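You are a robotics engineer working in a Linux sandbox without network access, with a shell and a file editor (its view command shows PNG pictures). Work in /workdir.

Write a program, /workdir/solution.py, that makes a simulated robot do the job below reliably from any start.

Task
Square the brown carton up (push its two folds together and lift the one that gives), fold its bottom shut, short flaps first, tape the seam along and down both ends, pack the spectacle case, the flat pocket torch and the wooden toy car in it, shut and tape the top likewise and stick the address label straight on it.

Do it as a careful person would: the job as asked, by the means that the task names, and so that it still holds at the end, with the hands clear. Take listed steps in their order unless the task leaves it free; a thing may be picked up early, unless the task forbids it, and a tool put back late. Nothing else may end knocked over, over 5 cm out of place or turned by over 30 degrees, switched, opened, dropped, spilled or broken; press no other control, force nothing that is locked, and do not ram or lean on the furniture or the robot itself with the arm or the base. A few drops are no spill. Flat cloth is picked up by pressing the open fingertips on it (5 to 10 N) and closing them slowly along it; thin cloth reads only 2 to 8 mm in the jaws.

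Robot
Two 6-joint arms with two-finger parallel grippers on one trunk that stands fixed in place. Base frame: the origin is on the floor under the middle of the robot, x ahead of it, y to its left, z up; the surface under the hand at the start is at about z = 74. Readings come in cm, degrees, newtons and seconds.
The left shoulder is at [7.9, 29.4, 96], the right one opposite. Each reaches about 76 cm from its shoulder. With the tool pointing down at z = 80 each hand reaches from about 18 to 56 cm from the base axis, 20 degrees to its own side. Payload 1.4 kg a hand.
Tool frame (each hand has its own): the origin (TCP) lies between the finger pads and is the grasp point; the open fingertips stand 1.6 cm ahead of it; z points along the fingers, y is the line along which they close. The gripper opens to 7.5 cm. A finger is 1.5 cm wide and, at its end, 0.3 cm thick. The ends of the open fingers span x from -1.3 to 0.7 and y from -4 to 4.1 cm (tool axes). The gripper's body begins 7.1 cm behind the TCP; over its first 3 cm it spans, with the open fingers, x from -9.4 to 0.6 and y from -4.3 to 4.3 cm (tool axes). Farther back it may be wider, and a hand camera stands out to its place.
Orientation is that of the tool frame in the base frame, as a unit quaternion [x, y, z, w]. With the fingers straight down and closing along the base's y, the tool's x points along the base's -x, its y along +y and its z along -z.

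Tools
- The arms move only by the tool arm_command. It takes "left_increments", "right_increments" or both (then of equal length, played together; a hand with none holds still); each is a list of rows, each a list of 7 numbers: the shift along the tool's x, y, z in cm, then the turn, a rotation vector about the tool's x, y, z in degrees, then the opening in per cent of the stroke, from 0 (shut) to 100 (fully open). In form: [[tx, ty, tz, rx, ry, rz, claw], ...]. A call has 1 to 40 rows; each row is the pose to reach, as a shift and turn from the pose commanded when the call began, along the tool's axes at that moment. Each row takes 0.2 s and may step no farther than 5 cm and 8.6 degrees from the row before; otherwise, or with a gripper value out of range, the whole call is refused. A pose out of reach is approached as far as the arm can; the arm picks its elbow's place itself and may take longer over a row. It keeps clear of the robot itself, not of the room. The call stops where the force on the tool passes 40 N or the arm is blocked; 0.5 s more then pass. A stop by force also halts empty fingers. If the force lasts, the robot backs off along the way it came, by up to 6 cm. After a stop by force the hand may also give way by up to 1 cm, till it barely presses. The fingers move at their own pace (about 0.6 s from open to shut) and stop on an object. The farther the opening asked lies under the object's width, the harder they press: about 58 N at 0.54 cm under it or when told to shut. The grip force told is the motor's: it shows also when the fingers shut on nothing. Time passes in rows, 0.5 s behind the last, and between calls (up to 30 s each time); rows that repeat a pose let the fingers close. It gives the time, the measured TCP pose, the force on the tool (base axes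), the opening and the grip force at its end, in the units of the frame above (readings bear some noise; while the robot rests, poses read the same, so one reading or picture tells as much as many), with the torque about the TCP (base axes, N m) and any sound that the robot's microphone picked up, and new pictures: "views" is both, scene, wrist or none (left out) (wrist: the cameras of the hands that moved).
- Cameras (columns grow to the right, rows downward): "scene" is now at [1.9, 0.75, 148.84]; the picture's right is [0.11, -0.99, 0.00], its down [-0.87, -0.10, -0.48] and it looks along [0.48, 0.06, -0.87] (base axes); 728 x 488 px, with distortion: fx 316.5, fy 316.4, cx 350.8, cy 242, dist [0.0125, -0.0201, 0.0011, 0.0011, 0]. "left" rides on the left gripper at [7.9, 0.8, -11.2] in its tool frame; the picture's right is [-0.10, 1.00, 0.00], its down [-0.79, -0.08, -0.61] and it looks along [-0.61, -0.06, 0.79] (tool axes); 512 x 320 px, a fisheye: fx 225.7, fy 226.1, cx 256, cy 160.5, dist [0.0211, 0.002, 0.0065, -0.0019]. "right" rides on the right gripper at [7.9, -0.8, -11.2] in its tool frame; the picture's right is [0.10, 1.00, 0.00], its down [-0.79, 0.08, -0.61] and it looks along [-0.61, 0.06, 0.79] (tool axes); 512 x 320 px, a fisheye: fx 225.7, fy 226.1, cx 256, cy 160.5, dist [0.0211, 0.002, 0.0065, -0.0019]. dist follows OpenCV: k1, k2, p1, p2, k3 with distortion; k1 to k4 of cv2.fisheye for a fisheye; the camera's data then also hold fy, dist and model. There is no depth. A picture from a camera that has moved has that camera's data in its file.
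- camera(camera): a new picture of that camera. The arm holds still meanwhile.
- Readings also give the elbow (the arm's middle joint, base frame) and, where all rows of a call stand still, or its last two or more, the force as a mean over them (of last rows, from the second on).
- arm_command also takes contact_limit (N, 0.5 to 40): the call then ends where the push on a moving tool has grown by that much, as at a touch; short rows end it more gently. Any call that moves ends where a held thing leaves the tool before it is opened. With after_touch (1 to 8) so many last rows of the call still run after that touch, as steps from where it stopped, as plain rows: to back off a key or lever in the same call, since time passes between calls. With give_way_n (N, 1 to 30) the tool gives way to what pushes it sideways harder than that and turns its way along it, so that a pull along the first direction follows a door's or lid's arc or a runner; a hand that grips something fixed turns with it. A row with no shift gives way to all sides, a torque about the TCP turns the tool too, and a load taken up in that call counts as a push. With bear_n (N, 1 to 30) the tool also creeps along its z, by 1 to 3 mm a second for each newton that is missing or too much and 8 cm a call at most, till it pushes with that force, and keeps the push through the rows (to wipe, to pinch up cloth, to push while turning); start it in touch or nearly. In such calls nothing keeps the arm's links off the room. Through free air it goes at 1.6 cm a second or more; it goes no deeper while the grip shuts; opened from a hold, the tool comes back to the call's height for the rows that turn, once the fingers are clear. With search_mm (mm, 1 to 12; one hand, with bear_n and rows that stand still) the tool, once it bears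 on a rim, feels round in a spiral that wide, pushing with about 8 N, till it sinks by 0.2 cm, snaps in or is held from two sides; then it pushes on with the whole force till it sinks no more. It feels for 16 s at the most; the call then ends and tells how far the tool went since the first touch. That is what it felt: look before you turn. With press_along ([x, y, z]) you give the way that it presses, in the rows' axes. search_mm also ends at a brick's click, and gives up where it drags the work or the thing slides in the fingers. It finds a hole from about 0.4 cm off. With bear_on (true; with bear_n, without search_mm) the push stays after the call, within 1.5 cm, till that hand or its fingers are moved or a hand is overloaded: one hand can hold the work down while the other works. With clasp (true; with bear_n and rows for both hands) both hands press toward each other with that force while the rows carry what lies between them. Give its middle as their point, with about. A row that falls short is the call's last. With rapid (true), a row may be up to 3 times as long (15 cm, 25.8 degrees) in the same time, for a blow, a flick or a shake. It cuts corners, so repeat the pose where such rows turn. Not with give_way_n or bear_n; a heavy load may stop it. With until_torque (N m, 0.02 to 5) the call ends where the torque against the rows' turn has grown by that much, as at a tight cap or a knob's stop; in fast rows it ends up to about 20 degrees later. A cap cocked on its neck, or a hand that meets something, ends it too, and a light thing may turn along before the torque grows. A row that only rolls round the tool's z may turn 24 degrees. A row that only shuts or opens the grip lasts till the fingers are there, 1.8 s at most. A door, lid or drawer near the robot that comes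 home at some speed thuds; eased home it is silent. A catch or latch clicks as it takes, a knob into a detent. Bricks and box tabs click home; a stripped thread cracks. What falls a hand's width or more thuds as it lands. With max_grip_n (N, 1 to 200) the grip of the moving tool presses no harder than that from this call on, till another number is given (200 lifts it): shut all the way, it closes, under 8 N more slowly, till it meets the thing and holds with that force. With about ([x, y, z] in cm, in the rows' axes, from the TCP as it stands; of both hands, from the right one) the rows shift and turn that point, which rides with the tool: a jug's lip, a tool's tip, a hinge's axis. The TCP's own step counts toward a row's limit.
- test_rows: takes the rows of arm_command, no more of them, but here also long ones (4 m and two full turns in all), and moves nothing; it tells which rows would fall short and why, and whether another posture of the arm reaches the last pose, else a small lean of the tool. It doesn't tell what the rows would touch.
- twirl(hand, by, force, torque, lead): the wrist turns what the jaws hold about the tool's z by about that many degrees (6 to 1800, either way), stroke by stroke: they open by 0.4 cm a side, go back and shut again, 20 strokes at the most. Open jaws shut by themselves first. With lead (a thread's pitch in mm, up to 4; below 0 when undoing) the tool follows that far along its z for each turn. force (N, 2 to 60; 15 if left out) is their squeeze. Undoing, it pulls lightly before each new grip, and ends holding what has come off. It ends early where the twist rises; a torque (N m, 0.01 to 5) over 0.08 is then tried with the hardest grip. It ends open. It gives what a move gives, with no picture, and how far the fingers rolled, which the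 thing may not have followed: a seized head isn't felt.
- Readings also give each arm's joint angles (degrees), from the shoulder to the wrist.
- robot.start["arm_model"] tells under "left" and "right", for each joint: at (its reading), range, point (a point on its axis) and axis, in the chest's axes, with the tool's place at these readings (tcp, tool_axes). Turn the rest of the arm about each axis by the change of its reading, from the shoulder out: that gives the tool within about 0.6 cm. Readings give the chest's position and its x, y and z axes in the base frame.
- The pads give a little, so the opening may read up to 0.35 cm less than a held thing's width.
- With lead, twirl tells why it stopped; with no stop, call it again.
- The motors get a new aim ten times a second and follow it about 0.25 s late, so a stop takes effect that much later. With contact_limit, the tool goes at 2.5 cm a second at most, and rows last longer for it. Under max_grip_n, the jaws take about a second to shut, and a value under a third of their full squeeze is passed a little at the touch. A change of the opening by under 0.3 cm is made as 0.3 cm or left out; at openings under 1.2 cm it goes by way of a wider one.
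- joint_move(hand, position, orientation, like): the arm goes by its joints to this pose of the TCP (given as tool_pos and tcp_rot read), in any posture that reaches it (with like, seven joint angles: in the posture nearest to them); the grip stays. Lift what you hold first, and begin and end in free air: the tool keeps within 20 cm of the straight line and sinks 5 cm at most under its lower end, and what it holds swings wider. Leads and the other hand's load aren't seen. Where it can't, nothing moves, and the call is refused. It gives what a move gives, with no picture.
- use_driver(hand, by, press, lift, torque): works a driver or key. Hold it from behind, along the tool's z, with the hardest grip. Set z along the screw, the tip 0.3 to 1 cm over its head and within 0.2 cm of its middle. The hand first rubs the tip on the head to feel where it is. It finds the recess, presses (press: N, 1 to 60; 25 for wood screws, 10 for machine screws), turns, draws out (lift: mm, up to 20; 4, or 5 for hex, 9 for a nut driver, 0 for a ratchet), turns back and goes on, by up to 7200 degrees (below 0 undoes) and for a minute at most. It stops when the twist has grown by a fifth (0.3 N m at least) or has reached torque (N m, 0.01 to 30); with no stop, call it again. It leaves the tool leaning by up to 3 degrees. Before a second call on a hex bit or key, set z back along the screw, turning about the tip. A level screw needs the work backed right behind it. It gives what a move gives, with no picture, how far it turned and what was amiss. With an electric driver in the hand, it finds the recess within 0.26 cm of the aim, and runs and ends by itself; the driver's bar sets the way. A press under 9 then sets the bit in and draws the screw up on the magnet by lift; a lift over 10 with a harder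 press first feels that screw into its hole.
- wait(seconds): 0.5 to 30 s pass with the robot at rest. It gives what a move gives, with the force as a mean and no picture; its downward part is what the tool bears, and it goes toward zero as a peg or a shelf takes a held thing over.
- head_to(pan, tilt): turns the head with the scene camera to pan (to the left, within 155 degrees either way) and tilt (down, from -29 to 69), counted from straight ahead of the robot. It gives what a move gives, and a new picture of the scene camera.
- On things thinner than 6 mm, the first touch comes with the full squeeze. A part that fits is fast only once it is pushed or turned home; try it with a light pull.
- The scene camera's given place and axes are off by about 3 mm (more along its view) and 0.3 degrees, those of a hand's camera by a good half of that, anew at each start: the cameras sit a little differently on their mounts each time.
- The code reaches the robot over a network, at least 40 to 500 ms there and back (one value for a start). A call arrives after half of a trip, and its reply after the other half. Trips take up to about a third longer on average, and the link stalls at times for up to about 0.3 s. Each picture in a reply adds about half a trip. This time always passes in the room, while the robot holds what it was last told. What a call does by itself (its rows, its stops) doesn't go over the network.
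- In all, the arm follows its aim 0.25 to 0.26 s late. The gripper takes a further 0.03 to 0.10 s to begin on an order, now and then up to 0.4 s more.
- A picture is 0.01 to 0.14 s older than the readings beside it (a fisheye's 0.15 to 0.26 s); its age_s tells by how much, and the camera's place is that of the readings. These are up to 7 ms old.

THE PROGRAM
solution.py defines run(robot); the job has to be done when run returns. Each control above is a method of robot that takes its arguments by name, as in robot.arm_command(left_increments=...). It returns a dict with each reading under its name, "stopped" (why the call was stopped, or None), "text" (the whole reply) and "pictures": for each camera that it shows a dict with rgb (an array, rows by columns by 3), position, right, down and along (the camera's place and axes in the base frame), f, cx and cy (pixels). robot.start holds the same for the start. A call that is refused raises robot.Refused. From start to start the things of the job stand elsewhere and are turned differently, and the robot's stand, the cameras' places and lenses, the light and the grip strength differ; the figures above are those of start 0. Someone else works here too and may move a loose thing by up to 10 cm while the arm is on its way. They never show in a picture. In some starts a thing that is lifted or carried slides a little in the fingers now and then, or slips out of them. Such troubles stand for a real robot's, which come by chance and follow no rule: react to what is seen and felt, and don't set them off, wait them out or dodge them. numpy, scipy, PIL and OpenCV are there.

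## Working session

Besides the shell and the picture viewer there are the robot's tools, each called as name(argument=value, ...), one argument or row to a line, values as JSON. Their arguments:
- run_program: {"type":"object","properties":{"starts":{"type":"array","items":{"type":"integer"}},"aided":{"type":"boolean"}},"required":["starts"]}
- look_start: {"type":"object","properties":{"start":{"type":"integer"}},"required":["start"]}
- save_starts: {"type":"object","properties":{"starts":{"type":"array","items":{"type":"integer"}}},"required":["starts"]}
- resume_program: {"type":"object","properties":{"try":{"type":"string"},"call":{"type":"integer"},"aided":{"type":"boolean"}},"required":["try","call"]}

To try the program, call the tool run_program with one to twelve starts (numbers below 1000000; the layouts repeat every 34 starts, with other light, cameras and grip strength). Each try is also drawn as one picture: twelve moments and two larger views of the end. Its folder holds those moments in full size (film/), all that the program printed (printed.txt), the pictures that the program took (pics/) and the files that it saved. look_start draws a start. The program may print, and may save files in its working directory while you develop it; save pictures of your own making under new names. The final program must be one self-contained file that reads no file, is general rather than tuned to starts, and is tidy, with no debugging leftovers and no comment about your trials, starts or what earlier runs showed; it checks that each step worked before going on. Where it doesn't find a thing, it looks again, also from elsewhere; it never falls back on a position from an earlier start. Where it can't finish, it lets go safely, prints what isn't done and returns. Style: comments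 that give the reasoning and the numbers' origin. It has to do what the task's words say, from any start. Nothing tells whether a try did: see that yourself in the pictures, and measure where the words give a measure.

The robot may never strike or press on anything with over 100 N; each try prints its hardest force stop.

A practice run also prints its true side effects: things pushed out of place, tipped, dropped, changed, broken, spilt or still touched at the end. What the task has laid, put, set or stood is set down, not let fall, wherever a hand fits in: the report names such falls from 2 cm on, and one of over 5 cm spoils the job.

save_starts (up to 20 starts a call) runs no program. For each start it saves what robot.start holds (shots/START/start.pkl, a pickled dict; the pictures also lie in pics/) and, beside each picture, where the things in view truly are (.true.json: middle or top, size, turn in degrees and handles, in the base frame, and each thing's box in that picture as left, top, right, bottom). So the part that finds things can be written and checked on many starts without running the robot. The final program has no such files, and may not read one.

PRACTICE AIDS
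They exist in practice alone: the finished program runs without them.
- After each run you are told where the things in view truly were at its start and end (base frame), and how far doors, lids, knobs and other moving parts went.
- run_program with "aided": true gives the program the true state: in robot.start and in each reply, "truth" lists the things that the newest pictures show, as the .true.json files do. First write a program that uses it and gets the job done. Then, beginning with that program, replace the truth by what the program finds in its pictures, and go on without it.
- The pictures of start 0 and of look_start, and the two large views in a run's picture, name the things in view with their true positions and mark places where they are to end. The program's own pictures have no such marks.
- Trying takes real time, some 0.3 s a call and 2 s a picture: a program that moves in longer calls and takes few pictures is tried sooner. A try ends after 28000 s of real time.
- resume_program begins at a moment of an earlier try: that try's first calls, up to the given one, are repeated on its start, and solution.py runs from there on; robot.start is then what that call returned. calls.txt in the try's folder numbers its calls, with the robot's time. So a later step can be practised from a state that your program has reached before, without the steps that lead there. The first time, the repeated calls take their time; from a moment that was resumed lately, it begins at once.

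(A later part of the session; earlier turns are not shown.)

```bash
cd /workdir && wc -l src/*.py && cat src/steps4.py
```

```text
   352 src/arms.py
    38 src/base0.py
   138 src/dbg.py
   135 src/dev.py
    22 src/e1.py
    39 src/e10.py
    50 src/e11.py
    48 src/e12.py
    58 src/e13.py
    36 src/e14.py
    45 src/e15.py
    53 src/e16.py
    57 src/e17.py
    50 src/e18.py
    47 src/e19.py
    12 src/e2.py
    54 src/e20.py
    38 src/e21.py
    47 src/e22.py
    64 src/e23.py
    59 src/e24.py
    49 src/e25.py
    40 src/e26.py
    29 src/e3.py
     4 src/e30.py
     8 src/e31.py
     5 src/e32.py
     5 src/e33.py
     6 src/e34.py
    25 src/e35.py
    20 src/e4.py
     3 src/e40.py
     9 src/e41.py
    34 src/e42.py
     3 src/e43.py
     8 src/e44.py
     4 src/e45.py
     3 src/e46.py
    12 src/e47.py
     5 src/e48.py
    26 src/e5.py
     6 src/e50.py
    29 src/e6.py
    17 src/e7.py
    21 src/e8.py
    30 src/e9.py
   236 src/geo.py
     9 src/head.py
   183 src/model.py
   266 src/see.py
   206 src/steps1.py
   259 src/steps2.py
   622 src/steps3.py
   493 src/steps4.py
   235 src/steps5.py
   168 src/steps6.py
    86 src/steps7.py
    34 src/x.py
  4640 total


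# ---------------------------------------------------------------- shutting an end
KEPT = 0.57  # the share of a bend that a crease keeps if it has lasted 10 s
BENT = 66  # from about 74 degrees on, a finger under a long flap would meet the end wall


def iron(p, azimuth, steeper=0):
    """Finger ends at p, pointing down so far that the fingers' slanted edge lies level for 11 cm behind them."""
    return pointing(p, 54 + steeper, azimuth, 180)


@again_if_missed
def bend_short_flap(job, k):
    """Takes a short flap by its edge and bends it in as far as the hand fits between the long flaps.

    A push could not begin this: the finger ends slide on the flaps from about 8 degrees on, and the soft tube shears away.
    """
    carton = job.carton

    def way(last, *choice):
        held = [carton.hinge(k, share * last) @ pinch(*choice, reach=7.2) for share in (0, 0.3, 0.55, 0.8, 1)]
        return [shifted(held[0], 4.5 * Z)] + held

    plan = feasible(job.choose("right", way, [(55, 50, 45), (-3, -1.5, 0, 1.5, 3), range(-50, 51, 10), (1, -1)], enough=2.0,
                               opening=[OPEN] * 2 + [0.4] * 4, skip=["carton"], work=[carton.but(shear=90).blocks(held=k)] * 6,
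                               cost=lambda last, along, slant, flip: 0.1 * (55 - last) + 0.004 * abs(slant)), "bend a short flap")
    grasp_flap(job, "right", OPEN, plan.way[:2])
    job.move("right", *plan.way[2:], step=1.2, turn=4)
    job.call("wait", seconds=10)
    job.move("right", *plan.way[4:2:-1], step=1.2, turn=5)
    job.put_carton(carton.folded(k, KEPT * plan.choice[0]))
    off_flap(job, "right", k)


@again_if_missed
def iron_short_flap(job, k, last):
    """Presses straight down on the bent flap's edge, which needs no second hand. Down between the walls, the
    flap squares the tube. The finger ends point to the right flap's crease, so that one can be pressed past level."""
    carton, first = job.carton.but(shear=90), job.carton.upper[k]
    # The flap's angle, how far the finger ends are past its edge and over it, and the force.
    stages = [(first, 3.8, 2.5, 0), (first, 3.8, -0.4, 0), (50, 3.5, -0.4, 3), (70, 2.8, -0.4, 5), (88, 2.2 + k, -0.4, 6)]
    tips = [carton.on_flap(k, angle, FLAP) + past * carton.seam + up * Z for angle, past, up, _ in stages]
    tips.append(carton.on_flap(k, last, 6.2) if k == 0 else tips[-1])

    def way(swing, steeper):
        return [iron(p, bearing(carton.seam) + swing, steeper * share) for p, share in zip(tips, (0, 0, 0, 0, 0.3, 1))]

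    plan = feasible(job.choose("right", way, [(0, -8, 8), (5, 10) if k else (12, 18)], opening=0, skip=["carton"],
                               work=[carton.blocks(held=k)] * 6, cost=lambda swing, _: 0.05 * abs(swing)), "press a short flap")
    arrive(job, "right", 0, plan.way)
    job.move("right", *[loaded("right", job.ahead("right", T), (-stage[3] * Z, apply(T, TIP)))
                        for T, stage in zip(plan.way[1:], stages[1:] + stages[-1:])], step=1.2)
    job.call("wait", seconds=10)
    job.move("right", *plan.way[4::-1], step=1.5)
    job.put_carton(carton.folded(k, KEPT * last))


def off_the_end(carton, T):
    """The way out of a pinch on a long flap. The wrist rises, for it is close to its limit and to the robot's stand."""
    return turned(drawn_back(T, 5.5), carton.across, 12, apply(T, -4 * Z))


@again_if_missed
def pinch_long_flap(job, k):
    """Takes a long flap near its left end, with the fingers along its crease. The near one has been spread by a
    guessed angle, so the jaws come wider."""
    carton, toward, wide = (job.carton, 1, 5.5) if k == 1 else (job.carton, -1, OPEN)

    def way(along, slant):
        held = [carton.hinge(k, angle) @ pinch(along * toward, -slant * toward, -toward, 6.3) for angle in (carton.upper[k], 30, 62, 78)]
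        return [shifted(held[0], 4.5 * carton.hinge(k)[:3, 2]), *held, off_the_end(carton, held[-1])]

    shut = carton.folded(0, 90).folded(2, 90)
    work = [shut.blocks()] * 2 + [shut.blocks(held=k)] * 2 + [[]] * 2
    plan = job.choose("left", way, [(9.0, 9.4), (90, 86, 82, 76, 70, 60)], opening=[wide - 0.5] * 2 + [1] * 4, skip=["carton"],
                      work=work, mates=[job.body("right")] * 6, enough=2.0,
                      cost=lambda along, slant: along - 9.0 + (0.2 if k == 1 else 0.05) * (90 - slant))
    grasp_flap(job, "left", wide, feasible(plan, "take a long flap by its end").way[:2])


def folding(job, k, *angles):
    """The left hand's poses for these angles of the long flap that it holds."""
    return holding(job, "left", [job.carton.folded(k, angle) for angle in angles], k)


def fold_long_flap(job, k, angle):
    angles = np.linspace(job.carton.upper[k], angle, 2 + int(abs(angle - job.carton.upper[k]) / 8))
    job.move("left", *folding(job, k, *angles[1:]), step=1.2, turn=4)
    job.put_carton(job.carton.folded(k, angle))


def spread_near_flap(job):
    """The right hand bends its flap out of the way and leaves it."""
    *out, back = holding(job, "right", [job.carton.folded(3, SPREAD * share) for share in (0.6, 1, 0.45)])
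    job.move("right", *out, step=1.2, turn=5, hold=8)
    job.move("right", back, step=1.2, turn=5)
    job.put_carton(job.carton.folded(3, 0.45 * SPREAD))
    off_flap(job, "right", 3)


def hold_short_flaps(job):
    """Lays the slanted edge of the right hand's fingers across both short flaps and presses them level.

    Left as they spring back, they would jam the first long flap.
    """
    carton = job.carton
    level = carton.middle + (HEIGHT / 2 - 0.1) * Z

    def way(swing, lean, aside):
        edge = level - aside * carton.across
        forward = heading(bearing(carton.seam) + swing)
        T = turned(iron(edge + 5.6 * forward, bearing(forward)), carton.seam, lean, edge)
        # The left flap stands higher, and the heel of the fingers must not come down in front of its edge.
        return [shifted(T, up * Z - back * forward) for up, back in ((11, 2), (5.5, 2), (3.7, 0), (0, 0))]

    work = [carton.blocks()] + [carton.folded(0, 120).folded(2, 120).folded(1, a).blocks() for a in (0, 0, 20)]
    plan = feasible(job.choose("right", way, [(0, 8, 16, 24), (0, 10, 20), (0, 1, 2, 3)], opening=0, skip=["carton"], work=work,
                               mates=job.shapes("left", folding(job, 1, 32) * 4), cost=lambda swing, lean, aside: 0.02 * (swing + lean)),
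                    "hold the short flaps")
    job.opening["right"] = 0
    job.travel("right", plan.way[0])
    *down, low = [job.ahead("right", T) for T in plan.way[1:]]
    job.move("right", *down, loaded("right", low, (-7 * Z, level)), step=1.2, hold=2)
    return plan.way[0]


def bend_long_flap(job, k):
    """The left hand bends the flap that it holds till the crease has given, and leaves it where it will rest."""
    fold_long_flap(job, k, BENT)
    job.call("wait", seconds=10)
    fold_long_flap(job, k, KEPT * BENT - 2)
    job.jaws("left", 3.5)
    job.move("left", off_the_end(job.carton, job.aim["left"]), step=1.2, turn=3)
    job.park("left")
    see_again(job)


@again_if_missed
def iron_long_flaps(job):
    """Presses the bent long flaps level by their edges, or they would stay too far apart for two fingers to shut them.
    While the near one still stands up, the hand comes slantwise."""
    carton = job.carton
    bent = [k for k in (1, 3) if carton.upper[k] > 20]
    angles = np.linspace(min(carton.upper[k] for k in bent), 78, 5)
    cartons = [carton.but(upper=tuple(max(a, angle) if k in bent else a for k, a in enumerate(carton.upper)))
               for angle in (angles[0], *angles, 90)]
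    edges = [np.array([c.on_flap(k, c.upper[k], FLAP) for k in bent]) for c in cartons]
    middles = [vec(*e.mean(0)[:2], e[:, 2].max()) + (i == 0) * 2.5 * Z for i, e in enumerate(edges)]

    def way(along, swing):
        forward = heading(bearing(carton.across) + swing)
        return [iron(p + along * carton.seam + 5.3 * forward, bearing(forward)) for p in middles]

    work = [c.blocks() for c in cartons[:1]] + [c.folded(1, 120).folded(3, 120 if 3 in bent else c.upper[3]).blocks() for c in cartons[1:]]
    plan = feasible(job.choose("right", way, [(0, 3, 6, -3), range(-60, 61, 10)], opening=0, skip=["carton"], work=work, enough=2.5,
                               cost=lambda along, swing: 0.03 * abs(along) + 4 * (1 - cos(swing)) * (len(bent) - 0.6)), "press a long flap")
    arrive(job, "right", 0, plan.way)
    job.move("right", *[job.ahead("right", T) for T in plan.way[1:-1]], step=1.2)
    felt = job.feel(["right"], -Z, 9, 0.4, 4)["right"]
    if TRACE: print("   ironed", plan.choice, "%.1f" % (felt - apply(plan.way[-1], TIP))[2], job.force("right").round())
    if TRACE > 1: see(job)
    job.call("wait", seconds=10)
    job.move("right", *plan.way[-2::-1], step=1.5)
    for k in bent:
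        job.put_carton(job.carton.folded(k, KEPT * 88))
    see_again(job)


def flap_left_up(job):
    """1 if the far long flap stands up, which leaves the dark inside in view. -1 if the near one does, which then
    juts out beyond the carton's end. Else 0."""
    carton, sight = see_again(job), job.look()
    body, card = sight.draw(carton.panels()) > 0, sight.mask("card")
    inside = sight.draw([prism(carton.T @ pose(2.2 * Y), oblong(6.5, 3.4), *[HEIGHT / 2 + CARD] * 2)]) > 0
    inside &= ~sight.behind(job.body("left"), 0.2)
    dark = sight.light < np.percentile(sight.light[card & body], 80) - 1.0
    beyond = sight.draw([apply(carton.hinge(3, 48), [[x, 0, z] for x in (0, LENGTH / 2) for z in (0, FLAP)])]) > 0
    beyond &= ~grown(body, 4) & ~job.printed(sight)
    if TRACE: print("   dark", (dark & inside).sum(), inside.sum(), "jut", (card & beyond).sum(), beyond.sum())
    # The edge of the dark hand may take up 40 of the pixels.
    return 1 if (dark & inside).sum() > 40 + 0.2 * inside.sum() else -int((card & beyond).sum() > 0.4 * beyond.sum())


def seam_gapes(job):
    """A shut seam is a fifth darker than the card at the most."""
    sight = job.look()
    sharp = sight.dark_line(job.carton.T @ pose([5, 0, HEIGHT / 2 + CARD]), 8, 4, sight.mask("card"))[1]
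    if TRACE: print("   gape %.2f" % sharp)
    return sharp > 0.45


@again_if_missed
def press_long_flaps(job):
    """Presses the long flaps down with a finger on each, near their left ends, and stays there.

    If the fingers miss one, they come again more to that side.
    """
    aside = 0.0
    for _ in range(4):
        carton = job.carton
        shut = carton.but(upper=None)
        top = carton.middle + (HEIGHT / 2 + CARD) * Z - 7 * carton.seam + aside * carton.across
        plan = feasible(job.choose("left", lambda pitch: [pointing(top + up * Z, pitch, bearing(carton.seam)) for up in (7.5, 0)],
                                   [(25, 35, 45, 55)], cost=lambda pitch: 0.02 * abs(pitch - 38), opening=OPEN, skip=["carton"],
                                   work=[carton.blocks(), shut.blocks()]), "press the long flaps")
        arrive(job, "left", OPEN, plan.way)
        job.settle({"left": plan.way[0]}, turn=True)
        if TRACE: job.look("left"); job.look(); mark("hover")
        low = job.ahead("left", plan.way[1])
        job.move("left", low, loaded("left", low, (-16 * Z, top)), step=1, hold=2)
        # Nearer to the seam the fingers have more lever on the flaps.
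        job.opening["left"] = 3.5
        job.move("left", loaded("left", shifted(low, -aside * carton.across), (-14 * Z, top)), hold=4)
        job.put_carton(shut)
        side = 0 if carton.upper is None else flap_left_up(job)
        if not side and job.tip("left")[2] < top[2] + 1.6 and not (carton.upper and seam_gapes(job)):
            return
        # A finger that has gone between the flaps must not hook them.
        job.jaws("left", 2.2)
        job.move("left", low, plan.way[0], step=1.5)
        job.put_carton(job.carton.but(upper=carton.upper))
        see_again(job)
        aside = aside + 1.1 * side if side else aside / 2
    raise Failed("the long flaps do not go down")


def shut_far_flap(job):
    take_long_flap(job, "right", [job.carton.folded(3, SPREAD), at_bench(job, job.carton, 90)])
    steer(job, "right")
    pinch_long_flap(job, 1)
    spread_near_flap(job)
    steer(job, "left")
    if job.carton.upper[1] > 0:
        fold_long_flap(job, 1, 0)
    above = hold_short_flaps(job)
    fold_long_flap(job, 1, 32)
    job.move("right", above, step=2)
    job.put_carton(job.carton.folded(0, 88).folded(2, 88))
    job.park("right")
    bend_long_flap(job, 1)


def shut_near_flap(job):
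    to_bench(job, 3.5, 10)
    job.park("right")
    pinch_long_flap(job, 3)
    steer(job, "left")
    bend_long_flap(job, 3)


def shut_end(job):
    """Short flaps, then long flaps, as far as they are not folded yet. A flap that has been level rests at 50 degrees."""
    ready_gun(job)
    to_bench(job, 2.5, 6)
    job.park("left")
    # The goods leave room for a flap to go 16 degrees past level.
    for k, last in ((0, 106 if job.packed else 115), (2, 88)):
        if job.carton.upper[k] < 20:
            bend_short_flap(job, k)
            see_again(job, 8)
        if job.carton.upper[k] < 48:
            iron_short_flap(job, k, last)
            see_again(job)
    for k, step in ((1, shut_far_flap), (3, shut_near_flap)):
        if job.carton.upper[k] < 28:
            step(job)
        if job.carton.upper[k] < 48:
            to_bench(job, 5, 15)
            iron_long_flaps(job)
    job.park("left")


# ---------------------------------------------------------------- taping
END = LENGTH / 2 + CARD + ROLLER  # from the carton's middle to the roller on an end wall
TAIL = 4.8  # the tape goes about so far down the ends on the leaflet
WALL_SWERVE = 0.45  # on the left end, the play in the wrist lets the roller go so much farther from the robot than it reads


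class Seam:
    """The roller's place is given by how far it is along the seam, from the middle toward the left end, and how high
    over the top. The gun hangs nose down and leans back by so many degrees."""

    def __init__(self, carton):
        self.top, self.way = carton.middle + (HEIGHT / 2 + CARD) * Z, -carton.seam
        self.across, self.grip = carton.across, TAPING_GRIP
        self.line = self.aside = 0.0  # across the seam: where the roller should read, and where it is told to go for that

    def hand(self, along, height, lean, forward=0.0, down=0.0):
        """The command for that pose of the gun, with these pushes (N) at the roller."""
        nose = self.way * sin(lean) - Z * cos(lean)
        G = pose(self.top + along * self.way + self.aside * self.across + height * Z, frame(cross(Z, self.way), x=nose))
        return loaded("right", G @ self.grip, (forward * self.way - down * Z, G[:3, 3]), (GUN_WEIGHT * Z, apply(G, GUN_MIDDLE)))

    def roller(self, job):
        p = (job.at("right") @ inv(self.grip))[:3, 3] - self.top
        return p @ self.way, p[2], p @ self.across

    def go(self, job, *stages, step=0.6, **options):
        """As the gun leans, the soft wrist lets the roller stray by up to 2 cm, so each move steers it back to its line."""
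        self.aside = np.clip(self.aside + np.clip(0.8 * (self.line - self.roller(job)[2]), -1.5, 1.5), -4, 4)
        job.move("right", *[self.hand(*stage) for stage in stages], step=step, turn=3, **options)
        return self.roller(job)[:2]

    def centre(self, job, height):
        """Tape sticks only with the roller within 1.5 cm of the seam, which is about how far it strays from its reading.
        So the head compares the roller's black near end, 2.4 cm from its middle, with the seam ahead of it."""
        sight, here = job.look(), pose(self.top + self.roller(job)[0] * self.way, frame(Z, x=self.way))
        end, black = sight.dark_line(here @ pose([1, 2.4, height]), 9, 2, ~sight.mask("blue"))
        seam, sharp = sight.dark_line(here @ pose(7 * X), 8, 4, sight.mask("card"))
        if TRACE: print("   centre %.1f %.2f %.1f %.2f" % (end, black, seam, sharp))
        if black > 0.2:
            self.line = np.clip(self.roller(job)[2] + end - (seam if sharp > 0.06 else 0), -2.5, 2.5)


def pin_plan(job, seam, lean):
    """The left finger ends on the far long flap, clear of the gun's way over the left half."""
    run = [(1, ROLLER, -10), (5, ROLLER, -25), (8, ROLLER, lean), (END + 2.5, ROLLER, lean), (END + 2, -TAIL, lean),
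           (END + 5, -TAIL, lean + 20)]
    mates = job.shapes("right", [seam.hand(*stage) for stage in run])
    carton = job.carton

    def way(along, *slope):
        return [pointing(seam.top + along * seam.way + 6 * carton.across, *slope)] * len(run)

    def cost(along, pitch, azimuth, roll):
        return 0.003 * abs(roll) + 0.05 * abs(along - 3) + 0.06 * (42 - pitch)

    return feasible(job.choose("left", way, [(0, 3, 5, 7), (20, 27, 35, 42), range(-120, -59, 10), (0, -45, 45, -90, 90)], cost,
                               opening=0, skip=["carton"], work=[carton.blocks()] * len(run), mates=mates),
                    "hold the carton for the tape")


def begin_strip(job, seam):
    """Up the right end and along half of the seam.

    The head cannot see that end. This tells whether it sounded right there: tape rips where a strip begins and as it
    is laid, and it snaps where a strip ends.
    """
    go = partial(seam.go, job)
    job.travel("right", seam.hand(-10, ROLLER + 2.5, 4), 0.6)
    seam.centre(job, seam.roller(job)[1])
    go((-END - 4, ROLLER + 2, 0), (-END - 6, -1, 4), (-END - 6, -TAIL, 8), step=1.5)
    since, middle = len(job.heard), seam.line
    # The wrist gives 1.4 cm a newton along the seam, so a push finds the wall wherever it exactly is.
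    wall = go((-END, -TAIL, 8, 3), step=1, hold=2)[0]
    for push, aside in ((4.5, 0), (6, 0), (6, -0.8), (6, 0.8), (7, 0)):
        seam.line = middle + aside
        wall = go((wall, -TAIL, 8, push), hold=2)[0]
        go((wall, -TAIL + 1.8, 8, push), hold=1)
        whole = "rip" in job.heard[since:]
        if TRACE: print("   wall", len(LOG) - 1, push, aside, whole)
        if whole:
            break
        go((wall, -TAIL + 1.8, 8, 0), (wall, -TAIL, 8, 0), step=1)
    since = len(job.heard)
    go((wall, -2, 8, push))
    for height in np.arange(-1.6, 5.5, 0.4):
        if go((wall, height, 8, 4))[0] > wall + 1.5:
            break
    else:
        raise Stopped("the roller does not get over the carton's edge")
    # The strip ends if the roller goes on for more than about 3 cm round the edge without pressing.
    level = go((wall + 1.8, height, 8, 0, 5), hold=2)[1]
    level = go((wall + 4, level, 6, 0, 5))[1]
    seam.centre(job, ROLLER)
    level = go((-4, level, -3, 0, 5))[1]
    whole = whole and "snap" not in job.heard[since:]
    level = go((1, level, -10, 0, 5))[1]
    # The gun lies up to 3 cm farther forward or back in the fingers than meant, which shows in the top's height.
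    seam.grip = pose((ROLLER - level) * X) @ seam.grip
    job.load["right"] = filled(gun_blocks(inv(seam.grip)))
    return whole


def shift_hold(job, seam, lean):
    """Half the seam holds the flaps, so the left hand can make way."""
    pin = pin_plan(job, seam, lean).way[0]
    job.move("left", shifted(job.at("left"), 2 * Z + 2 * seam.way), shifted(job.at("left"), 5 * Z + 6 * seam.way))
    job.opening["left"] = 0
    job.travel("left", shifted(pin, 3 * Z))
    job.press("left", pin, -15 * Z)


def round_the_edge(job, seam, lean):
    """Rolls on till the roller sinks. Gives its reading along the seam there, and the one for the top's height."""
    go, level = partial(seam.go, job), ROLLER
    # The wrist's play changes with the lean, so the gun takes the lean for the end wall while it still feels the top.
    for along, tilt in ((4, -24), (6, -38), (7.5, lean), (8.7, lean)):
        level = go((along, level, tilt, 0, 5))[1]
    for along in np.arange(END - 3, END + 4.5, 0.8):
        end, height = go((along, level, lean, 0, 5.5), step=0.4)
        if height < level - 1.1:
            return end, level - ROLLER
    raise Stopped("the roller does not get to the carton's edge")


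def end_strip(job, seam, lean):
    """Along the rest of the seam and down the left end, where the blade cuts the tape as the gun is tilted up."""
    go = partial(seam.go, job)
    seam.centre(job, ROLLER)
    end, under = round_the_edge(job, seam, lean)
    seam.line = middle = seam.line - WALL_SWERVE
    # A roller that came back less than 1.2 cm under the top would ride up on the edge again. If it does, it comes lower.
    under -= max(0, go((end + 0.3, under - 1.2, lean))[1] - under + 1.2)
    end = go((end, under - 1.2, lean), (end - 2.5, under - 1.2, lean, -3), hold=2)[0]
    for push, aside in ((4, 0), (6, 0), (6, -0.9), (6, 0.9)):
        seam.line = middle + aside
        if go((end, under - 1.1, lean, -push - 0.5), hold=2)[1] > under + 0.5:
            if TRACE: print("   rides up", len(LOG) - 1)
            under -= 0.8
            go((end, under + 2, lean, 0, 4), (end + 1.5, under + 2, lean, 0, 4), (end + 1.5, under - 1.2, lean), hold=1)
            go((end, under - 1.2, lean, -3), hold=2)
        since = len(job.heard)
        go((end, under - TAIL + 0.2, lean, -push))
        if TRACE: print("   end", len(LOG) - 1, push, aside, job.heard[since:])
        if "rip" in job.heard[since:] or aside > 0:
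            break
        go((end, under - TAIL, lean), (end, under - 1.1, lean), step=1)
    since = len(job.heard)
    for tilt in range(lean + 8, lean + 27, 6):
        go((end, under - TAIL + 0.2, tilt, -3.5))
        if "snap" in job.heard[since:]:
            break
    go((end + 6, under - TAIL, tilt), (end + 6, 6, tilt / 2), step=1.5)


def draw_tape(job):
    """Lays one strip. On the left end the gun leans as far back as the wrist allows, which keeps the blade off the wall."""
    seam = Seam(job.carton)
    whole = begin_strip(job, seam)
    stages = [(8, ROLLER), (END, -1), (END, -TAIL)]
    lean = next((a for a in (-52, -49, -46) if all(solve("right", seam.hand(*s, a, -2.5))[1] > 3 for s in stages)), -44)
    shift_hold(job, seam, lean)
    end_strip(job, seam, lean)
    return whole


def tape_shows(job):
    """Whether the head sees tape on every centimetre of the seam and of the first 3 cm down the left end."""
    carton, sight = job.carton, job.look()
    top = carton.middle + (HEIGHT / 2 + CARD) * Z
    spots = [top + along * carton.seam for along in range(-10, 11)]
    spots += [top - (LENGTH / 2 + CARD) * carton.seam - down * Z for down in (0, 1, 2, 3)]
    px = sight.project([[p + aside * carton.across for aside in (-1, 0, 1)] for p in spots]).round().astype(int)
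    return bool(sight.mask("tape")[px[..., 1], px[..., 0]].any(1).all())


@again_if_missed
@again_if_lost
def tape_once(job, name):
    """If the roller goes astray, the gun has slid in the fingers, and the next try takes it afresh."""
    def grip(gun):
        if room_for_taping_grip(job, gun) < -1:
            raise Missed("cannot reach the tape gun")
        return TAPING_GRIP

    ready_gun(job)
    slide_to(job, taping_place(job), 2.2, 4)
    take_gun(job, grip)
    carton, since = job.carton, len(job.heard)
    try:
        press_long_flaps(job)
        if differ(job.carton.T, carton.T, 3.5, 7):
            raise Failed("the carton has been pushed away")
        whole = draw_tape(job)
    except Failed as trouble:
        if TRACE: print("   taping:", trouble)
        if job.heard[since:].count("rip") < 5:
            job.put_carton(job.carton.but(upper=carton.upper))
        if isinstance(trouble, Slipped):
            raise
        whole = False
        along, height, _ = Seam(carton).roller(job)
        if room(job.body("right"), job.blocks["carton"]) < 3:
            job.move("right", shifted(job.at("right"), 5 * Z + (-2 if along > 0 > height else 3) * carton.seam), step=1.5)
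    if room(job.body("left"), job.blocks["carton"]) < 3:
        job.move("left", shifted(drawn_back(job.at("left"), 1.5), 4 * Z), step=1.2)
    if not whole:
        job.park("left")
    set_down(job, "right")
    return whole


def tape_seam(job):
    """Tapes the folded end while the left hand holds it shut, and goes over it again if the strip has a gap."""
    for _ in range(4):
        whole = tape_once(job, "tape gun")
        job.park("left")
        see_again(job)
        if whole and tape_shows(job):
            return
    raise Failed("the tape does not cover the seam")
```

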